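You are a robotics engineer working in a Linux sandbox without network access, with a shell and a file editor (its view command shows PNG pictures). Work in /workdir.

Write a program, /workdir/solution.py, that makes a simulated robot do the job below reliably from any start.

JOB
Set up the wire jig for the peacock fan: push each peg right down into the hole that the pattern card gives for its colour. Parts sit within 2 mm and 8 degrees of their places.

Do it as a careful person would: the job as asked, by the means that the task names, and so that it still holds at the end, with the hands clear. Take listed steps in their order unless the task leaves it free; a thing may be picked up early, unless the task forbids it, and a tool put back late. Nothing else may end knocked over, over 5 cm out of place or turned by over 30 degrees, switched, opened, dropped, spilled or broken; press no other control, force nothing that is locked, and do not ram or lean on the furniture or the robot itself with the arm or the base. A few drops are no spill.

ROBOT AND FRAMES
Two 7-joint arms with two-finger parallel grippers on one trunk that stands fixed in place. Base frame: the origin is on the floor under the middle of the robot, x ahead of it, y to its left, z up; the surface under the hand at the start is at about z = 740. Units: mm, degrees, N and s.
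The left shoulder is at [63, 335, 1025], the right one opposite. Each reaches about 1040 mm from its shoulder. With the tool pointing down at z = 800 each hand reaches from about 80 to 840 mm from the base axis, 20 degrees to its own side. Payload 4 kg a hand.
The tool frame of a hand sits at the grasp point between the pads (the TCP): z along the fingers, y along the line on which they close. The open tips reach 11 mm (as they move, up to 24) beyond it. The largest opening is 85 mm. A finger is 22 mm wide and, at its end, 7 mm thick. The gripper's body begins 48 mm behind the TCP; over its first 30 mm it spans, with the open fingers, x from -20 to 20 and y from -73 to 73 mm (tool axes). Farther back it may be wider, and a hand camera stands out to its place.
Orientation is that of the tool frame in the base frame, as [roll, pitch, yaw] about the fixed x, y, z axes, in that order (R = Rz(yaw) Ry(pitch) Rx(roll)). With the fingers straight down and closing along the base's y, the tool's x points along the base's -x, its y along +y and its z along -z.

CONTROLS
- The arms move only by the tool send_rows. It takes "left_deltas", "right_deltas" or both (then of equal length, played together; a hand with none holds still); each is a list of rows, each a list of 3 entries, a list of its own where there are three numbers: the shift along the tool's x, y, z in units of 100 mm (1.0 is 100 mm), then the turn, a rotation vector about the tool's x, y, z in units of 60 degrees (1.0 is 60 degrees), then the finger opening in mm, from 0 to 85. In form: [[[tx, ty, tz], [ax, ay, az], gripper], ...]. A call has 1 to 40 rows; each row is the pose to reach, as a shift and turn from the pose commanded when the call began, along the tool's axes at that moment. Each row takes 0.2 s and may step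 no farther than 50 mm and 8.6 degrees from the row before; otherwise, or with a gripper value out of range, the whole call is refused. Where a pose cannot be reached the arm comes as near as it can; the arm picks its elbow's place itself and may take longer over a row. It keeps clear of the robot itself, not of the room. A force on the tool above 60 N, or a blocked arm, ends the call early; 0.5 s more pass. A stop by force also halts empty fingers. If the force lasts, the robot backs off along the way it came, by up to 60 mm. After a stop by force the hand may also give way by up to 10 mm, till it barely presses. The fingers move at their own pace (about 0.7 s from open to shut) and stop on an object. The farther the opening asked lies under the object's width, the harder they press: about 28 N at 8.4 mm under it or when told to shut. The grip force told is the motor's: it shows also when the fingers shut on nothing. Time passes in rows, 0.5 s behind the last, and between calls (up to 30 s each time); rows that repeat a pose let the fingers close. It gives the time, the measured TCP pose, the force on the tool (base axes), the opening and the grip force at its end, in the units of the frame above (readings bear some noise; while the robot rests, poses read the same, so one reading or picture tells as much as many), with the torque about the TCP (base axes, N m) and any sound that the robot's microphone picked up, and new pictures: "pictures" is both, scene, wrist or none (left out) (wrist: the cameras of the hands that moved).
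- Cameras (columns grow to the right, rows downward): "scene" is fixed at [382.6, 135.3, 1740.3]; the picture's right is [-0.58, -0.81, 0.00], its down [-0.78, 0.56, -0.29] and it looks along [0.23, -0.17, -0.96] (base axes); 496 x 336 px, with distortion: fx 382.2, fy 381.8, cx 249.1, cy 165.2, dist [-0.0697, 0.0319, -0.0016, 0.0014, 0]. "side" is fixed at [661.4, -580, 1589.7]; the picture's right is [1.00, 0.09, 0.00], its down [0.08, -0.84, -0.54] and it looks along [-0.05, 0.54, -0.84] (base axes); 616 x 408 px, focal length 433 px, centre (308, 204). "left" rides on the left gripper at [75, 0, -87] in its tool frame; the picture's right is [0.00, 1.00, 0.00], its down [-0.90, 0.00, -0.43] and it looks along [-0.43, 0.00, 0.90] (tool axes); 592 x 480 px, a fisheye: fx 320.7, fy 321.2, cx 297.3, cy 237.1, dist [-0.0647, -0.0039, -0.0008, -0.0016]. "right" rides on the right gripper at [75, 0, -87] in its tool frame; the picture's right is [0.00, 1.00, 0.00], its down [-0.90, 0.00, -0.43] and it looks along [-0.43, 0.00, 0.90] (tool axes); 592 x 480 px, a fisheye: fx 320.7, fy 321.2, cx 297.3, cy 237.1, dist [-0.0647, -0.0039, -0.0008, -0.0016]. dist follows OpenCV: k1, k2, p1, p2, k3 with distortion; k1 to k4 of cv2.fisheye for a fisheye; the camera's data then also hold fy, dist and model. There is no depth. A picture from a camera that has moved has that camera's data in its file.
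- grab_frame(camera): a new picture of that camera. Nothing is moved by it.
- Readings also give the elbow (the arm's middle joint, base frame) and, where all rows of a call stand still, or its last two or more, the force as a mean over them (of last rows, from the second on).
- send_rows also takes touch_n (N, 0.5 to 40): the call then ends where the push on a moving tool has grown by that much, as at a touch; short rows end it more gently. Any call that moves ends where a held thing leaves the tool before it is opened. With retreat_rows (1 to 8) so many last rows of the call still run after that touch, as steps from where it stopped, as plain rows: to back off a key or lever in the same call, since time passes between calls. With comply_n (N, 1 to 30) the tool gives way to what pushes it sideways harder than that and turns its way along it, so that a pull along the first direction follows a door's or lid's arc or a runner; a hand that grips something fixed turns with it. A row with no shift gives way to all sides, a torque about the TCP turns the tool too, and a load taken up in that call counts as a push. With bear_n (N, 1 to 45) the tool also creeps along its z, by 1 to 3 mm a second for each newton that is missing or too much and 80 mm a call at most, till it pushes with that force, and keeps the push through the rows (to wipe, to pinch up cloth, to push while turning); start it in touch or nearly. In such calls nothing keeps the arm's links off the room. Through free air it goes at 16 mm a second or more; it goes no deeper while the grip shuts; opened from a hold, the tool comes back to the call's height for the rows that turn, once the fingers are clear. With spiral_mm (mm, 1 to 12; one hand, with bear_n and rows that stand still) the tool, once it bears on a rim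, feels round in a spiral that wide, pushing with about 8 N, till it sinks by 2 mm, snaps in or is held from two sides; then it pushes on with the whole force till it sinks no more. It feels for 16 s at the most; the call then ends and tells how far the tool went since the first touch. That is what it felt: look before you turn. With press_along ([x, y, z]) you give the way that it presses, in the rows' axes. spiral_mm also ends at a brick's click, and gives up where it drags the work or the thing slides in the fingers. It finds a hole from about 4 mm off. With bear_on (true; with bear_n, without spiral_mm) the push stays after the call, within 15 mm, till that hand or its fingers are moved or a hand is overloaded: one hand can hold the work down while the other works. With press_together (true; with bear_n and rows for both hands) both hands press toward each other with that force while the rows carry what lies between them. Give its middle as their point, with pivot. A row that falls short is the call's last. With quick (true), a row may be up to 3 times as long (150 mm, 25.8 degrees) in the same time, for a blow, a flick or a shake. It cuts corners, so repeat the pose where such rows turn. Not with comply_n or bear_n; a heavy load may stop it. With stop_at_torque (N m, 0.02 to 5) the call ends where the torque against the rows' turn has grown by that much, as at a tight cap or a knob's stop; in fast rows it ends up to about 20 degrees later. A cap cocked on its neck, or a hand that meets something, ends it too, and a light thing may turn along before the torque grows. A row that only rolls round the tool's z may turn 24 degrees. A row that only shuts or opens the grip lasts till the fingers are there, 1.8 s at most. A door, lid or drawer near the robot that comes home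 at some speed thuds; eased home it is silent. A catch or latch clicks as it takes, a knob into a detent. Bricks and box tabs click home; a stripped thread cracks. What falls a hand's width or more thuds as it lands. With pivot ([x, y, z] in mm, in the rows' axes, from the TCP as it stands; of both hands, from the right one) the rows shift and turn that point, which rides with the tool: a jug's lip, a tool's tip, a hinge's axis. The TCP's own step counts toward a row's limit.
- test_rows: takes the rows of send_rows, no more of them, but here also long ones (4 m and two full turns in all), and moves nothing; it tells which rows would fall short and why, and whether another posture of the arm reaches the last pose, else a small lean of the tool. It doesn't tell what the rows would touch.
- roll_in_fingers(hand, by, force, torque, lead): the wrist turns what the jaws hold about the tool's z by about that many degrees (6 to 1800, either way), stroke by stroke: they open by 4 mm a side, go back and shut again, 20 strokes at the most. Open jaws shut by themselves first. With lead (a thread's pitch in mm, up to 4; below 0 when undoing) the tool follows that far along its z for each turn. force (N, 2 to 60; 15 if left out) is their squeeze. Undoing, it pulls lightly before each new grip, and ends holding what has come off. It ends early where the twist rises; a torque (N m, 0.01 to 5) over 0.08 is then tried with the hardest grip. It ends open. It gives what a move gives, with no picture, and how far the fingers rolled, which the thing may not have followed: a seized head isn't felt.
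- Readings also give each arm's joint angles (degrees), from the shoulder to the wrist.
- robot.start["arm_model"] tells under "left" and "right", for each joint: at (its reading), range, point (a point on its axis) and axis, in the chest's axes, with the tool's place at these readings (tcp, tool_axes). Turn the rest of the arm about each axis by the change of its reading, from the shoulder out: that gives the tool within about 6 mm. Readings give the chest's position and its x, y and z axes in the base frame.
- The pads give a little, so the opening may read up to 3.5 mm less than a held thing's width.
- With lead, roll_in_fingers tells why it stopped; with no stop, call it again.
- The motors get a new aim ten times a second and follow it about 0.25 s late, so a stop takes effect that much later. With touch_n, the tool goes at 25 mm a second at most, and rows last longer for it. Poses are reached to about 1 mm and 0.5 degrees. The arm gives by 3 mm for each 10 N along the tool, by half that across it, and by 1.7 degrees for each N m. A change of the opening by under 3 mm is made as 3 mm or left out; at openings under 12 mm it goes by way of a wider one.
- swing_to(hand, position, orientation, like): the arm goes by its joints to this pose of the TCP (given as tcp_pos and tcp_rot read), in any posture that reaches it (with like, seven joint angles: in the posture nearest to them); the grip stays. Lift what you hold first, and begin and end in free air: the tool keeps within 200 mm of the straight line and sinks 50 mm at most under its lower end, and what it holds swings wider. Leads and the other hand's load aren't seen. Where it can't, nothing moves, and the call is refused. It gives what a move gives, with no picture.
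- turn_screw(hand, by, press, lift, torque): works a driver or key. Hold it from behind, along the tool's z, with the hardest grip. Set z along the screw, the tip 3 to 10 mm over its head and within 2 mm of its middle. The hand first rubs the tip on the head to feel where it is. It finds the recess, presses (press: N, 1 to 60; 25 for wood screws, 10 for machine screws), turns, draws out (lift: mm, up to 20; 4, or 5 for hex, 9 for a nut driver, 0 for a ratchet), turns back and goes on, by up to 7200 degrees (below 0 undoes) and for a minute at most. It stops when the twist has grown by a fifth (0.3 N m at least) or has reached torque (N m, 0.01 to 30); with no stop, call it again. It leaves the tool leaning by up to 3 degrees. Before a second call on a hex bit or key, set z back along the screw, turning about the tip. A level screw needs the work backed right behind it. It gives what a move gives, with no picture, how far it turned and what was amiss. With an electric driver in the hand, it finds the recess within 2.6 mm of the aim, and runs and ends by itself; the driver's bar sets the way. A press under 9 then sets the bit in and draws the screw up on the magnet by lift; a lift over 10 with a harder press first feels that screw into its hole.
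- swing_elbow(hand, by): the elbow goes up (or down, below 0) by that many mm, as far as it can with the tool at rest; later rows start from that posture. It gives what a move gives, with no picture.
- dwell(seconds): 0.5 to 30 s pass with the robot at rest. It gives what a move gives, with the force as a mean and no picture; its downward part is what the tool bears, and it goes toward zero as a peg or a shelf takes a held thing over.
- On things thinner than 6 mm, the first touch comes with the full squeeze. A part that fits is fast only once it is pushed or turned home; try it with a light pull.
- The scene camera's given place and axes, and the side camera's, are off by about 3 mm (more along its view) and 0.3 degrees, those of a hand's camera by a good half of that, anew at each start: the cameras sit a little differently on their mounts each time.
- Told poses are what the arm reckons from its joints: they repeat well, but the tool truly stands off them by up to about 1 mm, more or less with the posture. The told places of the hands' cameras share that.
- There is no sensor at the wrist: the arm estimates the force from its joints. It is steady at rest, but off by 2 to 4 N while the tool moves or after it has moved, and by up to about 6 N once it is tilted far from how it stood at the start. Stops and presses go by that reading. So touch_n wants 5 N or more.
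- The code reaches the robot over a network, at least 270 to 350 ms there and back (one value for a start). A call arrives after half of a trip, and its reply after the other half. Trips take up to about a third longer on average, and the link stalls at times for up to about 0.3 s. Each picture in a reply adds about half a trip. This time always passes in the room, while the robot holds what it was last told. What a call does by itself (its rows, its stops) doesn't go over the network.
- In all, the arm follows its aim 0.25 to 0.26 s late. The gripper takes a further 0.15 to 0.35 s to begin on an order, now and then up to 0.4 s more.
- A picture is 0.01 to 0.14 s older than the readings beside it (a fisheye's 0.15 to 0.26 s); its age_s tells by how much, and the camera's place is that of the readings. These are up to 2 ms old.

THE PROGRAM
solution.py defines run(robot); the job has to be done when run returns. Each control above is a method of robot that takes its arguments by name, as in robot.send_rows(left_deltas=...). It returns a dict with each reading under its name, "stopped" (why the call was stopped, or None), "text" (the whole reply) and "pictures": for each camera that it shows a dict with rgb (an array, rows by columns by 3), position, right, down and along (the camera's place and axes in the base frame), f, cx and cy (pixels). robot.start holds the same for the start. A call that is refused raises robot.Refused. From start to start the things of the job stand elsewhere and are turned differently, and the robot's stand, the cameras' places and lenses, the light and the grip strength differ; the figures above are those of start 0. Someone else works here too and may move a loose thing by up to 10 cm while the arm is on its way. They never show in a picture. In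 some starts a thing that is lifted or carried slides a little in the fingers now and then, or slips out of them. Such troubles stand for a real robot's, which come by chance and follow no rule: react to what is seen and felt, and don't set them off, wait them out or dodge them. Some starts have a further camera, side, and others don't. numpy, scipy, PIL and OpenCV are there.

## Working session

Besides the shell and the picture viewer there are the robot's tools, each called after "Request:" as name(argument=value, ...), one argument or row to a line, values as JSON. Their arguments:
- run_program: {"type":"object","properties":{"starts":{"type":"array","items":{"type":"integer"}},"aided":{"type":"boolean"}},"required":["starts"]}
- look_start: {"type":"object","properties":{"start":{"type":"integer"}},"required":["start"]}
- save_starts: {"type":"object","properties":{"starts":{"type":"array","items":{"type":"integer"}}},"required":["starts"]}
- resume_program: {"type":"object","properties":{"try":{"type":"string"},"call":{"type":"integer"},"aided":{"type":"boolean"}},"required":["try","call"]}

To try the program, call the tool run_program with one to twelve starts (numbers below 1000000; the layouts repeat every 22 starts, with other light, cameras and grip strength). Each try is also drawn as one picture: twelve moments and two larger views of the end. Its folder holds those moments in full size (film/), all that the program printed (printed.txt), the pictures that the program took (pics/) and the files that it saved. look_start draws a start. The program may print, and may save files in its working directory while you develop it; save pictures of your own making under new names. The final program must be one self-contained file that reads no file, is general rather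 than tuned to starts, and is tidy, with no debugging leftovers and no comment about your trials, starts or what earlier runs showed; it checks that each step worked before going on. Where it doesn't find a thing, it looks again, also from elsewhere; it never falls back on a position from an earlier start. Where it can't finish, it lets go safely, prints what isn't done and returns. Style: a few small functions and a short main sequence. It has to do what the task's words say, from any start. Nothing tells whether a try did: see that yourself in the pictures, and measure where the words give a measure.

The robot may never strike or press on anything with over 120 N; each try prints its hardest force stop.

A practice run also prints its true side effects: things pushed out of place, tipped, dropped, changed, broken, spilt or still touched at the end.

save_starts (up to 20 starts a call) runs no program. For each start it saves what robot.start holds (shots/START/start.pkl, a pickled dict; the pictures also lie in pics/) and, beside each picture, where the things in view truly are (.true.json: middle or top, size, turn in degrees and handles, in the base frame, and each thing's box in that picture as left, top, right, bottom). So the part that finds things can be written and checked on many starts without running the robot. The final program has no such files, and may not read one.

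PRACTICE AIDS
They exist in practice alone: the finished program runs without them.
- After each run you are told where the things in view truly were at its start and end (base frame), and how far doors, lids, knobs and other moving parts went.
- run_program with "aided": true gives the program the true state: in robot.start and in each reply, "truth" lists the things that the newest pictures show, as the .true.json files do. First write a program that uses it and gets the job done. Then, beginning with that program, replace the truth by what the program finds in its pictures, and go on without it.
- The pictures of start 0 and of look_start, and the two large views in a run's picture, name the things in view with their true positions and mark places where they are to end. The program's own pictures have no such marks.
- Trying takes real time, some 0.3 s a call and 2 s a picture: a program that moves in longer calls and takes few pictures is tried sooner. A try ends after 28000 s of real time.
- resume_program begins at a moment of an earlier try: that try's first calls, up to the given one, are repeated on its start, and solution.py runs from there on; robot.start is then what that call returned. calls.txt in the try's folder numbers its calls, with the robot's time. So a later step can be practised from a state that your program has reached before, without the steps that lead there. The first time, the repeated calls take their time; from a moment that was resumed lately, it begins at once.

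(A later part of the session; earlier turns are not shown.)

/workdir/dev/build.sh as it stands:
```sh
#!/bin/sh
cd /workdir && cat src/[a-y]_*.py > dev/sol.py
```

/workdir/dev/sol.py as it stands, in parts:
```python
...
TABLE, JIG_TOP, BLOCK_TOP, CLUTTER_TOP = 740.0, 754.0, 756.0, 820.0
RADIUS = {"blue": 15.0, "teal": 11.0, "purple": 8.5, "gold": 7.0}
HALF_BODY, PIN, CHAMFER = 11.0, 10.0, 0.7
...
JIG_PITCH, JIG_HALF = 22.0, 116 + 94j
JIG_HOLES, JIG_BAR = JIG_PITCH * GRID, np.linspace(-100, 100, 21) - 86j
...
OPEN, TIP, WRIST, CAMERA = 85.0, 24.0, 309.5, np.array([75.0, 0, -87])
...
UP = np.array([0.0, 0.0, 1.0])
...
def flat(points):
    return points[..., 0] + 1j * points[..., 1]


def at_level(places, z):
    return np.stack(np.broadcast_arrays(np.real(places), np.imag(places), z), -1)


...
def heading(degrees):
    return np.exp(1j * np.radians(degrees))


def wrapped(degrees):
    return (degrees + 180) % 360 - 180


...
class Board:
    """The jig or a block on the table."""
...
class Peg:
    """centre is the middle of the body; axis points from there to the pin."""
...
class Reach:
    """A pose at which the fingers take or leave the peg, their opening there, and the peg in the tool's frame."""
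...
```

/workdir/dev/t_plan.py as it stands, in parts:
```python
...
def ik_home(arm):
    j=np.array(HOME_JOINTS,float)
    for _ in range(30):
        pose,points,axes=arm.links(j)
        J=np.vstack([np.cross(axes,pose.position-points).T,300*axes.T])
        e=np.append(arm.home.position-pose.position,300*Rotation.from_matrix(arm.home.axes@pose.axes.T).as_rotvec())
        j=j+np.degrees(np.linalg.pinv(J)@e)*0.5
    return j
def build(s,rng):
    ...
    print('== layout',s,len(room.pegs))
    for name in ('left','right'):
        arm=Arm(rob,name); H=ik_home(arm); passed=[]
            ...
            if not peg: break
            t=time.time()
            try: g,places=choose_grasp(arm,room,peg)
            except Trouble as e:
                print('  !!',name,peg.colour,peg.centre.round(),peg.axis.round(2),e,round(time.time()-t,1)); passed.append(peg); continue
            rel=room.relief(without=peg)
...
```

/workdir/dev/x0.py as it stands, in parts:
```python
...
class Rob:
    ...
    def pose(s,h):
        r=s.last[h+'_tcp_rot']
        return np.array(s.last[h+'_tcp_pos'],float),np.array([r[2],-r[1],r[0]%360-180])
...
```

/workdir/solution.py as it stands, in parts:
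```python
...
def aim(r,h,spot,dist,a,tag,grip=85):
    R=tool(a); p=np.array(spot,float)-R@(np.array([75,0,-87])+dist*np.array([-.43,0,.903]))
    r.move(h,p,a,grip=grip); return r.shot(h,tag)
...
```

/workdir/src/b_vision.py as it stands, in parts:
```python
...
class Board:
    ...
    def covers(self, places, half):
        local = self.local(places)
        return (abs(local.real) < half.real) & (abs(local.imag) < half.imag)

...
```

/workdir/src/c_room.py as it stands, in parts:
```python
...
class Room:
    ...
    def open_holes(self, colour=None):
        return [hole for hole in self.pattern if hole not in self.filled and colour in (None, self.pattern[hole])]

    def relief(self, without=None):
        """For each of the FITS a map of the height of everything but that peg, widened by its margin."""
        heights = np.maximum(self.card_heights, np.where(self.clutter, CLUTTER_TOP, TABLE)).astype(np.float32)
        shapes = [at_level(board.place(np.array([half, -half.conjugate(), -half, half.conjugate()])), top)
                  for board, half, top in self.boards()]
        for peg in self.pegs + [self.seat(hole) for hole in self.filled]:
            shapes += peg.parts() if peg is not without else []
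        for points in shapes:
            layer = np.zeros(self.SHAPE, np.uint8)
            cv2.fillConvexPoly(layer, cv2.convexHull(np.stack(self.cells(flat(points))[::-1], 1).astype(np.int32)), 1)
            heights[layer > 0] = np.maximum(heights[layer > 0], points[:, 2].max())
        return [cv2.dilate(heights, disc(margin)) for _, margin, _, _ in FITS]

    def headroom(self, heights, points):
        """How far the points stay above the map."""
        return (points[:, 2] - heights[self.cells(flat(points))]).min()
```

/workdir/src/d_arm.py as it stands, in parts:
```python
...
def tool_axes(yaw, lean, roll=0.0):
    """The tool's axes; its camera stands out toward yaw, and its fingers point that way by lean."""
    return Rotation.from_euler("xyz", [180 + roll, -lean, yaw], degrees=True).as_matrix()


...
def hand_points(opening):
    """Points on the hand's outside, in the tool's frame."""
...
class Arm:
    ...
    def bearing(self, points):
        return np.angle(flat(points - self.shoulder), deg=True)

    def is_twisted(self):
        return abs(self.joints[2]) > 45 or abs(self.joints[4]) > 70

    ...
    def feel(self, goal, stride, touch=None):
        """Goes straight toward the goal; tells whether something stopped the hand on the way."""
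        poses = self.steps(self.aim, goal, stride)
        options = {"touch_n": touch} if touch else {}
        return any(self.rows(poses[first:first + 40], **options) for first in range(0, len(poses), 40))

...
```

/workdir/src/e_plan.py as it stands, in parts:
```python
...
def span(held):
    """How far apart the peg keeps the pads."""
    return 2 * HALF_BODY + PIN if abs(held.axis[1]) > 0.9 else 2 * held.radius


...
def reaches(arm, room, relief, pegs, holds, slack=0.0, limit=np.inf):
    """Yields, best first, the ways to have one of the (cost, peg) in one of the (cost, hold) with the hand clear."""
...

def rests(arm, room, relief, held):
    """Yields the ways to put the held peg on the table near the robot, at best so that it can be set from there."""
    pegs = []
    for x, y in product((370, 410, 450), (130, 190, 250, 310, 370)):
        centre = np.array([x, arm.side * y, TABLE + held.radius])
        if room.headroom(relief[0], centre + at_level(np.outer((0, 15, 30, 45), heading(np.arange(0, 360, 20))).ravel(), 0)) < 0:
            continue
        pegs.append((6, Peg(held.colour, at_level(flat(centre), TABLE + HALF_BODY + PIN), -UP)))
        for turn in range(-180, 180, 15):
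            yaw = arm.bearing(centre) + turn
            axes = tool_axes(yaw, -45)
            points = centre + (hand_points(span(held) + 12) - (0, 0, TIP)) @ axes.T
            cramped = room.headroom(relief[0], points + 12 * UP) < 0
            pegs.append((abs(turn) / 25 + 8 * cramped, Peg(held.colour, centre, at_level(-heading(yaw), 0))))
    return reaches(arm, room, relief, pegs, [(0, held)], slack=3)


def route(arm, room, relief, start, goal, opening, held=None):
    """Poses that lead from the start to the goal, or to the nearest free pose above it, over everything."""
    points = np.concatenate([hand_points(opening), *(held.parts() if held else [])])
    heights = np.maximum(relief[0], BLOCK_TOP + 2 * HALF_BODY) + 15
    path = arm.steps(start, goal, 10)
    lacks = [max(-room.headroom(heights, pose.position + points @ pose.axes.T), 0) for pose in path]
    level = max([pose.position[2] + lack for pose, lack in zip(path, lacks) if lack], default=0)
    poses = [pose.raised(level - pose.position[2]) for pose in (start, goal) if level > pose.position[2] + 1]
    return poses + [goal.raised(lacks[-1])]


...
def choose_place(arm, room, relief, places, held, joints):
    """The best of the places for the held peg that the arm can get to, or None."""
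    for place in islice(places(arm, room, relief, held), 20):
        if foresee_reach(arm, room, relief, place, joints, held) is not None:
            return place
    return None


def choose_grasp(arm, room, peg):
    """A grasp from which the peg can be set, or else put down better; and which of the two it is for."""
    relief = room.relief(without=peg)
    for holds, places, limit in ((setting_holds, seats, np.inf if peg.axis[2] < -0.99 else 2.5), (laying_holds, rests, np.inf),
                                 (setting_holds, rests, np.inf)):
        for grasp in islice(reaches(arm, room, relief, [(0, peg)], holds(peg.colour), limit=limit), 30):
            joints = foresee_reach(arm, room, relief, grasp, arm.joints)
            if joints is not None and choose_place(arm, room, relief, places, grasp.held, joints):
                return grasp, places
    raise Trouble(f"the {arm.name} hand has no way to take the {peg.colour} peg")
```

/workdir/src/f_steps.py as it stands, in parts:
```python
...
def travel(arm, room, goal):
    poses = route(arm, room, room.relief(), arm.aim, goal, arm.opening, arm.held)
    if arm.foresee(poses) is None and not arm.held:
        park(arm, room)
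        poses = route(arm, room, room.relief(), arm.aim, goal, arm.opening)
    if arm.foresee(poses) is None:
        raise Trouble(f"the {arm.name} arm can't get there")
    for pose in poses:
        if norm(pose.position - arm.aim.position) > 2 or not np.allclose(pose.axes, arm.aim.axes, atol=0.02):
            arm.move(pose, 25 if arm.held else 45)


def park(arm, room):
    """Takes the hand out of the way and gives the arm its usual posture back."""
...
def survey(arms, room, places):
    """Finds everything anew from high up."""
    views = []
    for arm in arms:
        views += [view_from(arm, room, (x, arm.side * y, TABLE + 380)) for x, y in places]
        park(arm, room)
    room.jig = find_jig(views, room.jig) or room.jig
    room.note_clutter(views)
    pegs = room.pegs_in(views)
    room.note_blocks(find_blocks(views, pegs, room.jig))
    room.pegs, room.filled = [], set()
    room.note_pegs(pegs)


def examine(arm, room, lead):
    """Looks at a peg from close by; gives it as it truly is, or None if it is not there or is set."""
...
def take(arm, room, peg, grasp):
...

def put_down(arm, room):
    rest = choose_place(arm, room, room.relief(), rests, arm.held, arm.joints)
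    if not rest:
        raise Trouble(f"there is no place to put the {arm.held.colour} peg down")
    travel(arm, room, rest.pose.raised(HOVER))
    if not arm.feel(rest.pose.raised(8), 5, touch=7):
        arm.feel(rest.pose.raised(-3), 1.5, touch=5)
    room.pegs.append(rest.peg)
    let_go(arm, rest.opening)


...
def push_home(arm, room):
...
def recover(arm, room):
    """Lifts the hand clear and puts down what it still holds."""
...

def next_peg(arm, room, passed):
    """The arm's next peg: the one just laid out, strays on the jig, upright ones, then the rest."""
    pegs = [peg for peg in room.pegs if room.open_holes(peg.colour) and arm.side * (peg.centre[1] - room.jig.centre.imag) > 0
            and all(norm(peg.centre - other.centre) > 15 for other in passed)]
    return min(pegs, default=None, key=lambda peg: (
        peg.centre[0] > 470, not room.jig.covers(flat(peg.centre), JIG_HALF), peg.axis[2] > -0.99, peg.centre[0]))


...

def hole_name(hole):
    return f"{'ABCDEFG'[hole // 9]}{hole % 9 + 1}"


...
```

```bash
cd /workdir && tail -5 tmp/plan.txt; timeout 500 python3 -u dev/t_plan.py 10 2>&1 | tail -20
```

```text
  r gold   [ 450. -310.  747.] ax[-1.  -0.1  0. ] g 0/-0/0 sp12 held[ 0.  0. 20.][-1.  0.  0.] rests [ 450. -310.  747.] 0/-0/0 sp12 0.2s
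  r gold   [ 450. -310.  747.] ax[-1.  -0.1  0. ] g 0/-0/0 sp12 held[ 0.  0. 20.][-1.  0.  0.] rests [ 450. -310.  747.] 0/-0/0 sp12 0.2s
  r gold   [ 450. -310.  747.] ax[-1.  -0.1  0. ] g 0/-0/0 sp12 held[ 0.  0. 20.][-1.  0.  0.] rests [ 450. -310.  747.] 0/-0/0 sp12 0.2s
  r gold   [ 450. -310.  747.] ax[-1.  -0.1  0. ] g 0/-0/0 sp12 held[ 0.  0. 20.][-1.  0.  0.] rests [ 450. -310.  747.] 0/-0/0 sp12 0.2s
  r gold   [ 450. -310.  747.] ax[-1.  -0.1  0. ] g 0/-0/0 sp12 held[ 0.  0. 20.][-1.  0.  0.] rests [ 450. -310.  747.] 0/-0/0 sp12 0.2s  r gold   [ 450. -310.  747.] ax[-1.  -0.1  0. ] g 0/-0/0 sp12 held[ 0.  0. 20.][-1.  0.  0.] rests [ 450. -310.  747.] 0/-0/0 sp12 0.2s
  r gold   [ 450. -310.  747.] ax[-1.  -0.1  0. ] g 0/-0/0 sp12 held[ 0.  0. 20.][-1.  0.  0.] rests [ 450. -310.  747.] 0/-0/0 sp12 0.2s
  r gold   [ 450. -310.  747.] ax[-1.  -0.1  0. ] g 0/-0/0 sp12 held[ 0.  0. 20.][-1.  0.  0.] rests [ 450. -310.  747.] 0/-0/0 sp12 0.2s
  r gold   [ 450. -310.  747.] ax[-1.  -0.1  0. ] g 0/-0/0 sp12 held[ 0.  0. 20.][-1.  0.  0.] rests [ 450. -310.  747.] 0/-0/0 sp12 0.2s
  r gold   [ 450. -310.  747.] ax[-1.  -0.1  0. ] g 0/-0/0 sp12 held[ 0.  0. 20.][-1.  0.  0.] rests [ 450. -310.  747.] 0/-0/0 sp12 0.2s
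  r gold   [ 450. -310.  747.] ax[-1.  -0.1  0. ] g 0/-0/0 sp12 held[ 0.  0. 20.][-1.  0.  0.] rests [ 450. -310.  747.] 0/-0/0 sp12 0.2s
  r gold   [ 450. -310.  747.] ax[-1.  -0.1  0. ] g 0/-0/0 sp12 held[ 0.  0. 20.][-1.  0.  0.] rests [ 450. -310.  747.] 0/-0/0 sp12 0.3s
  r gold   [ 450. -310.  747.] ax[-1.  -0.1  0. ] g 0/-0/0 sp12 held[ 0.  0. 20.][-1.  0.  0.] rests [ 450. -310.  747.] 0/-0/0 sp12 0.2s
  r gold   [ 450. -310.  747.] ax[-1.  -0.1  0. ] g 0/-0/0 sp12 held[ 0.  0. 20.][-1.  0.  0.] rests [ 450. -310.  747.] 0/-0/0 sp12 0.3s
  r gold   [ 450. -310.  747.] ax[-1.  -0.1  0. ] g 0/-0/0 sp12 held[ 0.  0. 20.][-1.  0.  0.] rests [ 450. -310.  747.] 0/-0/0 sp12 0.3s
  r gold   [ 450. -310.  747.] ax[-1.  -0.1  0. ] g 0/-0/0 sp12 held[ 0.  0. 20.][-1.  0.  0.] rests [ 450. -310.  747.] 0/-0/0 sp12 0.3s
  r gold   [ 450. -310.  747.] ax[-1.  -0.1  0. ] g 0/-0/0 sp12 held[ 0.  0. 20.][-1.  0.  0.] rests [ 450. -310.  747.] 0/-0/0 sp12 0.3s
  r gold   [ 450. -310.  747.] ax[-1.  -0.1  0. ] g 0/-0/0 sp12 held[ 0.  0. 20.][-1.  0.  0.] rests [ 450. -310.  747.] 0/-0/0 sp12 0.3s
  r gold   [ 450. -310.  747.] ax[-1.  -0.1  0. ] g 0/-0/0 sp12 held[ 0.  0. 20.][-1.  0.  0.] rests [ 450. -310.  747.] 0/-0/0 sp12 0.3s
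  r gold   [ 450. -310.  747.] ax[-1.  -0.1  0. ] g 0/-0/0 sp12 held[ 0.  0. 20.][-1.  0.  0.] rests [ 450. -310.  747.] 0/-0/0 sp12 0.3s
  r gold   [ 450. -310.  747.] ax[-1.  -0.1  0. ] g 0/-0/0 sp12 held[ 0.  0. 20.][-1.  0.  0.] rests [ 450. -310.  747.] 0/-0/0 sp12 0.3s
  r gold   [ 450. -310.  747.] ax[-1.  -0.1  0. ] g 0/-0/0 sp12 held[ 0.  0. 20.][-1.  0.  0.] rests [ 450. -310.  747.] 0/-0/0 sp12 0.3s
  r gold   [ 450. -310.  747.] ax[-1.  -0.1  0. ] g 0/-0/0 sp12 held[ 0.  0. 20.][-1.  0.  0.] rests [ 450. -310.  747.] 0/-0/0 sp12 0.3s
  r gold   [ 450. -310.  747.] ax[-1.  -0.1  0. ] g 0/-0/0 sp12 held[ 0.  0. 20.][-1.  0.  0.] rests [ 450. -310.  747.] 0/-0/0 sp12 0.3s
  r gold   [ 450. -310.  747.] ax[-1.  -0.1  0. ] g 0/-0/0 sp12 held[ 0.  0. 20.][-1.  0.  0.] rests [ 450. -310.  747.] 0/-0/0 sp12 0.3s
```

```bash
cd /workdir && grep -A22 '== layout 10' tmp/plan.txt | cut -c1-170; python3 dev/truth.py | sed -n 11p
```

```text
== layout 10 14
  l gold   [547. 274. 761.] ax[-0. -0. -1.] g -0/15/0 sp12 held[-7.  0. 22.][-0.3  0.   1. ] seats [635. -21. 765.] 2/15/0 sp12 0.2s
  l teal   [566. 119. 767.] ax[-0. -0. -1.] g 1/15/0 sp12 held[-5.  0. 17.][-0.3  0.   1. ] seats [679.   1. 765.] -2/15/0 sp12 0.1s
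  l blue   [621. 171. 767.] ax[-0. -0. -1.] g 1/15/0 sp12 held[-5.  0. 17.][-0.3  0.   1. ] seats [613. -65. 765.] -2/15/0 sp12 0.1s
  l purple [651. 272. 761.] ax[-0. -0. -1.] g -1/15/0 sp12 held[-7.  0. 22.][-0.3  0.   1. ] seats [591.   1. 765.] 2/15/0 sp12 0.2s
  l gold   [676. 119. 767.] ax[-0. -0. -1.] g -3/15/0 sp12 held[-5.  0. 17.][-0.3  0.   1. ] seats [657. -43. 765.] 2/15/0 sp12 0.1s
  l purple [676. 171. 767.] ax[-0. -0. -1.] g -0/15/0 sp12 held[-5.  0. 17.][-0.3  0.   1. ] seats [569. -43. 765.] -1/15/0 sp12 0.1s
  l teal   [723. 253. 761.] ax[-0. -0. -1.] g -0/15/0 sp12 held[-5.  0. 17.][-0.3  0.   1. ] seats [635.  23. 765.] -9/15/0 sp12 0.1s
  r gold   [ 541. -295.  761.] ax[-0. -0. -1.] g -5/15/0 sp12 held[ 0.  0. 19.][-0.3  0.   1. ] seats [ 635. -109.  765.] 1/15/0 sp12 0.1s
  r purple [ 563. -226.  761.] ax[-0. -0. -1.] g 3/15/0 sp12 held[-7.  0. 22.][-0.3  0.   1. ] seats [ 591. -131.  765.] 1/15/0 sp12 0.2s
  r teal   [ 580. -367.  767.] ax[-0. -0. -1.] g 3/15/0 sp12 held[-5.  0. 17.][-0.3  0.   1. ] seats [ 679. -131.  765.] -3/15/0 sp12 0.1s
  r teal   [ 635. -315.  767.] ax[-0. -0. -1.] g -2/15/0 sp12 held[-5.  0. 17.][-0.3  0.   1. ] seats [ 635. -153.  765.] -10/15/0 sp12 0.1s
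  r teal   [ 690. -263.  767.] ax[-0. -0. -1.] g 1/15/0 sp12 held[-5.  0. 17.][-0.3  0.   1. ] seats [701. -65. 765.] -0/15/0 sp12 0.1s
  r purple [ 727. -373.  761.] ax[-0. -0. -1.] g 3/15/0 sp12 held[-6.  0. 17.][-0.3  0.   1. ] seats [569. -87. 765.] -11/15/0 sp12 0.1s
  r gold   [ 624. -419.  747.] ax[-0.1  1.  -0. ] g -78/-0/-0 sp12 held[ 0.  0. 20.][-1.  0.  0.] rests [ 450. -310.  747.] 0/-0/0 sp12 0.3s
  r gold   [ 450. -310.  747.] ax[-1.  -0.1  0. ] g 0/-0/0 sp12 held[ 0.  0. 20.][-1.  0.  0.] rests [ 450. -310.  747.] 0/-0/0 sp12 0.5s
  r gold   [ 450. -310.  747.] ax[-1.  -0.1  0. ] g 0/-0/0 sp12 held[ 0.  0. 20.][-1.  0.  0.] rests [ 450. -310.  747.] 0/-0/0 sp12 0.6s
  r gold   [ 450. -310.  747.] ax[-1.  -0.1  0. ] g 0/-0/0 sp12 held[ 0.  0. 20.][-1.  0.  0.] rests [ 450. -310.  747.] 0/-0/0 sp12 0.4s
  r gold   [ 450. -310.  747.] ax[-1.  -0.1  0. ] g 0/-0/0 sp12 held[ 0.  0. 20.][-1.  0.  0.] rests [ 450. -310.  747.] 0/-0/0 sp12 0.3s
  r gold   [ 450. -310.  747.] ax[-1.  -0.1  0. ] g 0/-0/0 sp12 held[ 0.  0. 20.][-1.  0.  0.] rests [ 450. -310.  747.] 0/-0/0 sp12 0.3s
  r gold   [ 450. -310.  747.] ax[-1.  -0.1  0. ] g 0/-0/0 sp12 held[ 0.  0. 20.][-1.  0.  0.] rests [ 450. -310.  747.] 0/-0/0 sp12 0.3s
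  r gold   [ 450. -310.  747.] ax[-1.  -0.1  0. ] g 0/-0/0 sp12 held[ 0.  0. 20.][-1.  0.  0.] rests [ 450. -310.  747.] 0/-0/0 sp12 0.3s
  r gold   [ 450. -310.  747.] ax[-1.  -0.1  0. ] g 0/-0/0 sp12 held[ 0.  0. 20.][-1.  0.  0.] rests [ 450. -310.  747.] 0/-0/0 sp12 0.3s
10 [([621.0, 171.0], 90), ([635.0, -315.0], 90)] U14 d16 | L14 y-176 d12 R567 | U14 d5 | U22 d9 | U17 d12 | U17 d0 | U17 d2
```

```bash
cd /workdir && python3 - <<'E'
s=open('src/f_steps.py').read()
a=s.index('def next_peg'); b=s.index('def hole_name')
s=s[:a]+'''def next_job(arms, room, failures):
    """The arm and the peg to go on with, or None. One just laid out comes first, then those whose holes
    will be the hardest to get at. A peg that gave trouble waits, and then gets the other arm."""
    def doubt(arm, peg):
        across = arm.side * (peg.centre[1] - room.jig.centre.imag) < 0
        return 1.5 * across + sum(arm is who and norm(peg.centre - where) < 15 for who, where in failures)

    def rank(job):
        arm, peg = job
        return (doubt(arm, peg), peg.centre[0] > 470, not room.jig.covers(flat(peg.centre), JIG_HALF),
                room.leeway(peg.colour) > 22, -arm.side, peg.axis[2] > -0.99, peg.centre[0])

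    jobs = [(arm, peg) for arm, peg in product(arms, room.pegs) if room.open_holes(peg.colour) and doubt(arm, peg) < 2]
    return min(jobs, key=rank, default=None)


def set_pegs(arms, room):
    """Works through the loose pegs that are known."""
    failures = []
    for _ in range(45):
        job = next_job(arms, room, failures)
        if not job:
            break
        arm, lead = job
        try:
            for each in arms:
                if each is not arm or each.is_twisted():
                    park(each, room)
            peg = examine(arm, room, lead)
            if peg:
                grasp, places = choose_grasp(arm, room, peg)
                take(arm, room, peg, grasp)
                if places is seats:
                    push_home(arm, room)
                else:
                    put_down(arm, room, places)
        except Trouble as trouble:
            print(f"Trying again: {trouble}.")
            failures.append((arm, lead.centre))
            recover(arm, room)
    for arm in arms:
        park(arm, room)


'''+s[b:]
s=s.replace('''        for arm in arms:
            set_pegs(arm, room)
''','''        set_pegs(arms, room)
''')
s=s.replace('''def put_down(arm, room):
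    rest = choose_place(arm, room, room.relief(), rests, arm.held, arm.joints)''','''def put_down(arm, room, places):
    rest = choose_place(arm, room, room.relief(), places, arm.held, arm.joints)''')
s=s.replace("        put_down(arm, room)\n    arm.held = None","        put_down(arm, room, rests)\n    arm.held = None")
s=s.replace('''    for pose in poses:
        arm.feel(pose, 45)
''','''    for pose in poses:
        if not arm.is_at(pose):
            arm.feel(pose, 45)
''')
s=s.replace("        if norm(pose.position - arm.aim.position) > 2 or not np.allclose(pose.axes, arm.aim.axes, atol=0.02):","        if not arm.is_at(pose):")
open('src/f_steps.py','w').write(s)

s=open('src/d_arm.py').read()
s=s.replace('''    def is_twisted(self):''','''    def is_at(self, pose):
        return norm(pose.position - self.aim.position) < 2 and np.allclose(pose.axes, self.aim.axes, atol=0.02)

    def is_twisted(self):''')
open('src/d_arm.py','w').write(s)

s=open('src/c_room.py').read()
s=s.replace('''    def relief(self''','''    def leeway(self, colour):
        """The narrowest gap that the pattern leaves beside a peg of that colour."""
        return min(abs(JIG_HOLES[one] - JIG_HOLES[other]) - RADIUS[colour] - RADIUS[self.pattern[other]]
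                   for one, other in product(self.pattern, repeat=2) if one != other and self.pattern[one] == colour)

    def relief(self''')
open('src/c_room.py','w').write(s)

s=open('src/e_plan.py').read()
a=s.index('def rests'); b=s.index('def route')
s=s[:a]+'''def free_spots(arm, room, relief):
    """Places on the table near the robot with nothing around them."""
    around = np.outer((0, 15, 30, 45), heading(np.arange(0, 360, 20))).ravel()
    spots = [complex(x, arm.side * y) for x, y in product((370, 410, 450), (130, 190, 250, 310, 370))]
    return [spot for spot in spots if room.headroom(relief[0], at_level(spot + around, TABLE)) >= 0]


def stands(arm, room, relief, held):
    """Yields the ways to stand the held peg on its pin on the table."""
    pegs = [(0, Peg(held.colour, at_level(spot, TABLE + HALF_BODY + PIN), -UP)) for spot in free_spots(arm, room, relief)]
    return reaches(arm, room, relief, pegs, [(0, held)], slack=3)


def rests(arm, room, relief, held):
    """Yields the ways to lay the held peg on the table, at best so that it can be set from there."""
    pegs = []
    for spot, turn in product(free_spots(arm, room, relief), range(-180, 180, 15)):
        centre = at_level(spot, TABLE + held.radius)
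        yaw = arm.bearing(centre) + turn
        points = centre + (hand_points(span(held) + 12) - (0, 0, TIP)) @ tool_axes(yaw, -45).T
        cramped = room.headroom(relief[0], points + 12 * UP) < 0
        pegs.append((abs(turn) / 25 + 8 * cramped, Peg(held.colour, centre, at_level(-heading(yaw), 0))))
    return reaches(arm, room, relief, pegs, [(0, held)], slack=3)


'''+s[b:]
a=s.index('    for holds, places, limit in'); b=s.index('        for grasp in islice')
s=s[:a]+'''    ways = [(setting_holds, seats, 2.5), (setting_holds, stands, 2.5), (laying_holds, rests, np.inf),
            (setting_holds, seats, np.inf), (setting_holds, stands, np.inf)]
    for holds, places, limit in ways[3:4] if peg.axis[2] < -0.99 else ways:
'''+s[b:]
open('src/e_plan.py','w').write(s)

s=open('src/f_steps.py').read()
s=s.replace("        put_down(arm, room, rests)\n    arm.held = None","        put_down(arm, room, stands if arm.held.axis[2] > 0.7 else rests)\n    arm.held = None")
open('src/f_steps.py','w').write(s)

s=open('dev/t_plan.py').read()
a=s.index("    for name in ('left','right'):"); b=s.index("            t=time.time()")
s=s[:a]+'''    arms=[Arm(rob,n) for n in ('left','right')]; Hs={a:ik_home(a) for a in arms}; passed=[]
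    if 1:
        for _ in range(32):
            job=next_job(arms,room,passed)
            if not job: break
            arm,peg=job; name=arm.name
            arm.joints=Hs[arm]; arm.aim=arm.pose=arm.home
'''+s[b:]
s=s.replace("passed.append(peg)","passed.append((arm,peg.centre))")
open('dev/t_plan.py','w').write(s)
E
dev/build.sh; export OMP_NUM_THREADS=1 OPENBLAS_NUM_THREADS=1; (timeout 280 python3 -u dev/t_plan.py $(seq 0 10) > tmp/plan1.txt 2>&1 &  timeout 280 python3 -u dev/t_plan.py $(seq 11 21) > tmp/plan2.txt 2>&1; wait); cat tmp/plan1.txt tmp/plan2.txt | grep -E '==|!!|open|sp(6|7|10) |stands|Error' | cut -c1-170 | head -100
```

```text
== layout 0 14
  open []
== layout 1 14
  open []
== layout 2 14
  open []
== layout 3 14
  open []
== layout 4 14
  open []
== layout 5 14
  open []
== layout 6 14
  r teal   [ 512. -294.  751.] ax[-0.6 -0.8 -0. ] g 49/-45/0 sp10 held[ 0.  0. 23.][-0.7  0.   0.7] seats [ 635. -103.  765.] -15/45/0 sp12 0.1s
  open []
== layout 7 14
  open []
== layout 8 14
  open []
== layout 9 14
  open []
== layout 10 14
  open [22, 27, 35, 46, 52, 58, 3, 5, 10, 16, 41]
== layout 11 14
  open []
== layout 12 14
  l gold   [741. 159. 747.] ax[-0.1  1.  -0. ] g 20/8/0 sp6 held[-6.  5. 19.][ 0. -1.  0.] rests [370. 190. 747.] 89/0/0 sp12 1.0s
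  l gold   [370. 190. 747.] ax[-0.9  0.4  0. ] g -0/-45/-0 sp12 held[ 2.  0. 26.][-0.7  0.   0.7] seats [675.  54. 765.] -6/45/0 sp10 0.1s
  open []
== layout 13 14
  open [22, 27, 35, 46, 52, 58, 3, 5, 10, 16, 33, 39, 41]
== layout 14 14
  l gold   [410. 250. 747.] ax[-1. -0.  0.] g 14/-45/0 sp12 held[ 2.  0. 26.][-0.7  0.   0.7] seats [684. -44. 765.] 9/45/0 sp10 0.1s
  open []
== layout 15 14
  open []
== layout 16 14
  open []
== layout 17 14
  l gold   [450. 310. 747.] ax[-1.   0.1  0. ] g -0/-45/-0 sp7 held[ 3.  0. 26.][-0.7  0.   0.7] seats [707.   7. 765.] -19/45/0 sp12 0.2s
  open []
== layout 18 14
  open []
== layout 19 14
  open []
== layout 20 14
  open []
== layout 21 14
  open []
```

```bash
cd /workdir && grep -A7 -E '== layout (10|13)' tmp/plan1.txt tmp/plan2.txt | cut -c14-190; grep -c rests tmp/plan1.txt tmp/plan2.txt
```

```text
:== layout 10 14
-  l gold   [547. 274. 761.] ax[-0. -0. -1.] g -0/15/0 sp12 held[-7.  0. 22.][-0.3  0.   1. ] seats [635. -21. 765.] 2/15/0 sp12 0.1s
-  l gold   [676. 119. 767.] ax[-0. -0. -1.] g -3/15/0 sp12 held[-5.  0. 17.][-0.3  0.   1. ] seats [657. -43. 765.] 2/15/0 sp12 0.1s
-  r gold   [ 541. -295.  761.] ax[-0. -0. -1.] g -5/15/0 sp12 held[ 0.  0. 19.][-0.3  0.   1. ] seats [ 635. -109.  765.] 1/15/0 sp12 0.1s
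-  r gold   [ 624. -419.  747.] ax[-0.1  1.  -0. ] g -78/-0/-0 sp12 held[ 0.  0. 20.][-1.  0.  0.] rests [ 450. -310.  747.] 0/-0/0 sp12 0.2s
-  r gold   [ 450. -310.  747.] ax[-1.  -0.1  0. ] g 0/-0/0 sp12 held[ 0.  0. 20.][-1.  0.  0.] rests [ 450. -310.  747.] 0/-0/0 sp12 0.3s
-  r gold   [ 450. -310.  747.] ax[-1.  -0.1  0. ] g 0/-0/0 sp12 held[ 0.  0. 20.][-1.  0.  0.] rests [ 450. -310.  747.] 0/-0/0 sp12 0.3s
-  r gold   [ 450. -310.  747.] ax[-1.  -0.1  0. ] g 0/-0/0 sp12 held[ 0.  0. 20.][-1.  0.  0.] rests [ 450. -310.  747.] 0/-0/0 sp12 0.3s

:== layout 13 14
-  l gold   [578. 371. 767.] ax[-0. -0. -1.] g 3/15/0 sp12 held[-5.  0. 17.][-0.3  0.   1. ] seats [635.  79. 765.] 2/15/0 sp12 0.1s
-  l gold   [731. 245. 747.] ax[-1.   0.1 -0. ] g 5/-0/-0 sp12 held[ 0.  0. 22.][-1.  0.  0.] rests [450. 310. 747.] -0/-0/-0 sp12 0.2s
-  l gold   [450. 310. 747.] ax[-1.   0.1  0. ] g -0/-0/-0 sp12 held[ 0.  0. 20.][-1.  0.  0.] rests [450. 310. 747.] -0/-0/-0 sp12 0.3s
-  l gold   [450. 310. 747.] ax[-1.   0.1  0. ] g -0/-0/-0 sp12 held[ 0.  0. 20.][-1.  0.  0.] rests [450. 310. 747.] -0/-0/-0 sp12 0.3s
-  l gold   [450. 310. 747.] ax[-1.   0.1  0. ] g -0/-0/-0 sp12 held[ 0.  0. 20.][-1.  0.  0.] rests [450. 310. 747.] -0/-0/-0 sp12 0.3s
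-  l gold   [450. 310. 747.] ax[-1.   0.1  0. ] g -0/-0/-0 sp12 held[ 0.  0. 20.][-1.  0.  0.] rests [450. 310. 747.] -0/-0/-0 sp12 0.3s
-  l gold   [450. 310. 747.] ax[-1.   0.1  0. ] g -0/-0/-0 sp12 held[ 0.  0. 20.][-1.  0.  0.] rests [450. 310. 747.] -0/-0/-0 sp12 0.3s
tmp/plan1.txt:63
tmp/plan2.txt:66
```

```bash
cd /workdir && python3 - <<'E'
s=open('src/e_plan.py').read()
s=s.replace('''    pegs = []
    for spot, turn in product(free''','''    body = hand_points(OPEN)[hand_points(OPEN)[:, 2] < -20] - (0, 0, TIP)
    pegs = []
    for spot, turn in product(free''')
s=s.replace('''        points = centre + (hand_points(span(held) + 12) - (0, 0, TIP)) @ tool_axes(yaw, -45).T
        cramped = room.headroom(relief[0], points + 12 * UP) < 0
''','''        cramped = room.headroom(relief[0], centre + body @ tool_axes(yaw, -45).T) < 4
''')
open('src/e_plan.py','w').write(s)
E
dev/build.sh; export OMP_NUM_THREADS=1 OPENBLAS_NUM_THREADS=1; (timeout 280 python3 -u dev/t_plan.py $(seq 0 10) > tmp/plan1.txt 2>&1 &  timeout 280 python3 -u dev/t_plan.py $(seq 11 21) > tmp/plan2.txt 2>&1; wait); cat tmp/plan1.txt tmp/plan2.txt | grep -E '!!|open \[[0-9]|sp(6|7|10) |stands|Error' | cut -c1-170 | head -60
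cat > dev/z_debug.py <<'E'


# ================= development log
import time as _time, pickle as _pickle, traceback as _tb
_F = open("log.txt", "w")
_S = {"t": 0, "truth": {}, "n": 0, "pics": [], "depth": 0}
def _log(*a):
    print(f"[{_S['t']:.0f} #{_S['n']}]" + "  " * _S["depth"], *a, file=_F, flush=True)
def _p(x):
    if isinstance(x, Peg): return f"{x.colour}{np.round(x.centre,1).tolist()}ax{np.round(x.axis,2).tolist()}"
    if isinstance(x, Pose):
        r = Rotation.from_matrix(x.axes).as_euler("xyz", degrees=True)
        return f"{np.round(x.position,1).tolist()}@{r[2]:.0f}/{-r[1]:.0f}/{wrapped(r[0]-180):.0f}"
    if isinstance(x, Reach): return f"Reach({_p(x.pose)} op{x.opening:.0f} held {_p(x.held)} peg {_p(x.peg)})"
    if isinstance(x, Arm): return x.name
    if isinstance(x, Board): return f"Board({np.round(x.centre,1)},{np.angle(x.turn,deg=True):.1f})"
    if isinstance(x, (tuple, list)): return "(" + ", ".join(map(_p, x[:16])) + ")"
    if isinstance(x, (Room, View)): return ""
    if isinstance(x, np.ndarray): return str(np.round(x, 2).tolist()) if x.size < 10 else "arr"
    if callable(x): return x.__name__
    return str(x)[:80]
def _wrap(name, args=True):
    f = globals()[name]
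    def g(*a, **k):
        if args: _log(">", name, *map(_p, a))
        _S["depth"] += 1; t = _time.process_time()
        try: r = f(*a, **k)
        except Exception as e:
            _S["depth"] -= 1; _log("!!", name, repr(e)); raise
        _S["depth"] -= 1
        if r is not None or not args: _log("<", name, _p(r), f"cpu{_time.process_time()-t:.1f}")
        if name in ("survey",):
            room = a[1]; _log("ROOM", _p(room.jig), _p(room.blocks), sorted(room.filled), _p(room.card))
            for peg in room.pegs: _log("   ", _p(peg))
            cv2.imwrite(f"relief{_S['n']}.png", np.clip((room.relief()[3] - 740) * 3, 0, 255).astype(np.uint8)[::-1].T[::-1, :])
        return r
    g.__name__ = name
    globals()[name] = g
for _n in "calibrate survey examine take put_down hover_over_hole push_home recover let_go".split():
    if _n in globals(): _wrap(_n)
for _n in "choose_grasp find_again find_jig mount_error find_blocks choose_place".split():
    if _n in globals(): _wrap(_n, False)
class _Robot:
    def __init__(s, r): s.r = r; s.start = r.start; s.Refused = r.Refused
    def __getattr__(s, name):
        def call(**k):
            _S["n"] += 1
            o = getattr(s.r, name)(**k)
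            _S["t"] = o.get("time", _S["t"])
            if name == "grab_frame":
                _S["pics"].append((_S["n"], k["camera"], o["pictures"][k["camera"]], o.get("truth")))
                _log("pic", len(_S["pics"]) - 1, k["camera"])
                for t in o.get("truth") or []:
                    if _S["truth"].get(t["name"] + str(t["centre"])) is None:
                        _S["truth"][t["name"] + str(t["centre"])] = 1
                        _log("      TRUE", t["name"], t["size"][0], t["centre"], "yaw", t["yaw"], "tilt", t["tilt"])
            else:
                h = k.get("hand") or ("left" if "left_deltas" in k else "right")
                rows = k.get(h + "_deltas", [])
                opts = {a: b for a, b in k.items() if a.endswith(("_n", "_mm"))}
                r = o[h + "_tcp_rot"]
                extra = [l for l in o["text"].split("\n") if not l.startswith(("left_", "right_", "chest", "time", "left joints", "right joints")) and l.strip()]
                _log(name[:5], h[0], len(rows), opts or "", o[h + "_tcp_pos"], f"{r[2]:.1f}/{-r[1]:.1f}/{wrapped(r[0]-180):.1f}", "F", o[h + "_ft_force"], "w", o[h + "_grip_width"],
                     "gf", o[h + "_gripper_force"], "j", np.round(o[h + "_joint angles"]).astype(int).tolist(), extra or "")
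            return o
        return call
_run = run
def run(robot):
    try: _run(_Robot(robot))
    except Exception:
        _log(_tb.format_exc()); print(_tb.format_exc()[-600:])
    finally:
        _pickle.dump(_S["pics"], open("pics.pkl", "wb"))
E
cat > dev/dbg.sh <<'E'
#!/bin/sh
cd /workdir && dev/build.sh && cat dev/sol.py dev/z_debug.py > solution.py
E
chmod +x dev/dbg.sh; dev/dbg.sh; python3 -c "import ast;ast.parse(open('solution.py').read())"; df -h . | tail -1
```

```text
  r teal   [ 512. -294.  751.] ax[-0.6 -0.8 -0. ] g 49/-45/0 sp10 held[ 0.  0. 23.][-0.7  0.   0.7] seats [ 635. -103.  765.] -15/45/0 sp12 0.1s
  l gold   [741. 159. 747.] ax[-0.1  1.  -0. ] g 20/8/0 sp6 held[-6.  5. 19.][ 0. -1.  0.] rests [370. 190. 747.] 89/0/0 sp12 1.1s
  l gold   [370. 190. 747.] ax[-0.9  0.4  0. ] g -0/-45/-0 sp12 held[ 2.  0. 26.][-0.7  0.   0.7] seats [675.  54. 765.] -6/45/0 sp10 0.1s
  l gold   [410. 250. 747.] ax[-1. -0.  0.] g 14/-45/0 sp12 held[ 2.  0. 26.][-0.7  0.   0.7] seats [684. -44. 765.] 9/45/0 sp10 0.1s
/dev/vda        252G  2.1G   80G   3% /
```

Request:
run_program(
  starts=[0,2],
  aided=true,
)

```text
start 0: the program ran to its end; ended at 69 s after 27 calls; force stops 0; side effects: none; picture: runs/008_start0/film.png
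truly, at the start (base frame, mm): wire jig middle [685.0, -15.0, 747.0], turned -90.0 degrees; jig peg middle [717.0, 250.0, 762.0], turned 102.0 degrees; jig peg middle [595.0, 251.0, 756.0], turned -127.0 degrees; jig peg middle [731.0, 148.0, 756.0], turned -116.0 degrees; jig peg middle [683.0, -316.0, 762.0], turned 90.0 degrees; jig peg middle [628.0, -264.0, 762.0], turned 90.0 degrees; jig peg middle [616.0, 145.0, 756.0], turned 138.0 degrees; jig peg middle [760.0, 313.0, 762.0], turned 102.0 degrees; jig peg middle [762.0, -159.0, 751.0], turned -179.0 degrees; jig peg middle [683.0, -264.0, 762.0], turned 90.0 degrees; jig peg middle [632.0, -389.0, 751.0], turned -179.0 degrees; jig peg middle [771.0, 262.0, 762.0], turned 102.0 degrees; jig peg middle [706.0, 301.0, 762.0], turned 102.0 degrees; jig peg middle [629.0, -212.0, 762.0], turned 90.0 degrees; jig peg middle [743.0, -355.0, 756.0], turned 139.0 degrees; teal t-shirt middle [627.0, 531.0, 766.0], its own corners (two of the hem, then the upper outer ends) [[604.0, 586.0, 746.0], [650.0, 560.0, 742.0], [593.0, 521.0, 741.0], [773.0, 532.0, 747.0]], the middle of its top edge [665.0, 491.0, 742.0], 20% lying open
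truly, at the end (base frame, mm): wire jig middle [685.0, -15.0, 747.0], turned -90.0 degrees; jig peg middle [717.0, 250.0, 762.0], turned 102.0 degrees; jig peg middle [595.0, 251.0, 756.0], turned -127.0 degrees; jig peg middle [731.0, 148.0, 756.0], turned -116.0 degrees; jig peg middle [683.0, -316.0, 762.0], turned 90.0 degrees; jig peg middle [628.0, -264.0, 762.0], turned 90.0 degrees; jig peg middle [616.0, 145.0, 756.0], turned 138.0 degrees; jig peg middle [760.0, 313.0, 762.0], turned 102.0 degrees; jig peg middle [762.0, -159.0, 751.0], turned -179.0 degrees; jig peg middle [683.0, -264.0, 762.0], turned 90.0 degrees; jig peg middle [632.0, -389.0, 751.0], turned -179.0 degrees; jig peg middle [771.0, 262.0, 762.0], turned 102.0 degrees; jig peg middle [706.0, 301.0, 762.0], turned 102.0 degrees; jig peg middle [629.0, -212.0, 762.0], turned 90.0 degrees; jig peg middle [743.0, -355.0, 756.0], turned 139.0 degrees; teal t-shirt middle [627.0, 531.0, 766.0], its own corners (two of the hem, then the upper outer ends) [[604.0, 586.0, 746.0], [650.0, 560.0, 742.0], [593.0, 521.0, 741.0], [773.0, 532.0, 747.0]], the middle of its top edge [665.0, 491.0, 742.0], 20% lying open
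oom, (x, arm.side * y, TABLE + 380)) for x, y in places]
              ~~~~~~~~~^^^^^^^^^^^^^^^^^^^^^^^^^^^^^^^^^^^^^^^^^^^
  File "solution.py", line 882, in view_from
    return arm.look()
           ~~~~~~~~^^
  File "solution.py", line 694, in look
    return View(self.robot.grab_frame(camera=self.name)["pictures"][self.name], self.mount)
                ~~~~~~~~~~~~~~~~~~~~~^^^^^^^^^^^^^^^^^^
  File "solution.py", line 1155, in call
    _log("      TRUE", t["name"], t["size"][0], t["centre"], "yaw", t["yaw"], "tilt", t["tilt"])
                                  ~^^^^^^^^
KeyError: 'size'

start 2: the program ran to its end; ended at 47 s after 16 calls; force stops 0; side effects: none; picture: runs/008_start2/film.png
truly, at the start (base frame, mm): wire jig middle [596.0, -65.0, 747.0], turned 4.0 degrees; jig peg middle [635.0, 185.0, 762.0], turned 90.0 degrees; jig peg middle [542.0, 226.0, 756.0], turned -35.0 degrees; jig peg middle [663.0, 96.0, 756.0], turned 83.0 degrees; jig peg middle [635.0, -367.0, 762.0], turned 90.0 degrees; jig peg middle [580.0, -315.0, 762.0], turned 90.0 degrees; jig peg middle [580.0, 133.0, 762.0], turned 90.0 degrees; jig peg middle [711.0, 276.0, 756.0], turned -146.0 degrees; jig peg middle [703.0, -182.0, 751.0], turned 6.0 degrees; jig peg middle [635.0, -315.0, 762.0], turned 90.0 degrees; jig peg middle [485.0, -394.0, 756.0], turned 10.0 degrees; jig peg middle [690.0, 185.0, 762.0], turned 90.0 degrees; jig peg middle [650.0, 313.0, 748.0], turned 174.0 degrees; jig peg middle [570.0, -191.0, 748.0], turned -179.0 degrees; jig peg middle [729.0, -396.0, 756.0], turned 143.0 degrees; peg block middle [635.0, 185.0, 748.0], turned -90.0 degrees
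truly, at the end (base frame, mm): wire jig middle [596.0, -65.0, 747.0], turned 4.0 degrees; jig peg middle [635.0, 185.0, 762.0], turned 90.0 degrees; jig peg middle [542.0, 226.0, 756.0], turned -35.0 degrees; jig peg middle [663.0, 96.0, 756.0], turned 83.0 degrees; jig peg middle [635.0, -367.0, 762.0], turned 90.0 degrees; jig peg middle [580.0, -315.0, 762.0], turned 90.0 degrees; jig peg middle [580.0, 133.0, 762.0], turned 90.0 degrees; jig peg middle [711.0, 276.0, 756.0], turned -146.0 degrees; jig peg middle [703.0, -182.0, 751.0], turned 6.0 degrees; jig peg middle [635.0, -315.0, 762.0], turned 90.0 degrees; jig peg middle [485.0, -394.0, 756.0], turned 10.0 degrees; jig peg middle [690.0, 185.0, 762.0], turned 90.0 degrees; jig peg middle [650.0, 313.0, 748.0], turned 174.0 degrees; jig peg middle [570.0, -191.0, 748.0], turned -179.0 degrees; jig peg middle [729.0, -396.0, 756.0], turned 143.0 degrees; teal t-shirt middle [577.0, 481.0, 766.0], its own corners (two of the hem, then the upper outer ends) [[554.0, 536.0, 746.0], [601.0, 510.0, 742.0], [543.0, 471.0, 741.0], [723.0, 482.0, 747.0]], the middle of its top edge [615.0, 441.0, 742.0], 20% lying open
_from(arm, room, at_level(place, JIG_TOP + 300))])
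                    ~~~~~~~~~^^^^^^^^^^^^^^^^^^^^^^^^^^^^^^^^^^^^^^^^^^^
  File "solution.py", line 882, in view_from
    return arm.look()
           ~~~~~~~~^^
  File "solution.py", line 694, in look
    return View(self.robot.grab_frame(camera=self.name)["pictures"][self.name], self.mount)
                ~~~~~~~~~~~~~~~~~~~~~^^^^^^^^^^^^^^^^^^
  File "solution.py", line 1155, in call
    _log("      TRUE", t["name"], t["size"][0], t["centre"], "yaw", t["yaw"], "tilt", t["tilt"])
                                  ~^^^^^^^^
KeyError: 'size'
```

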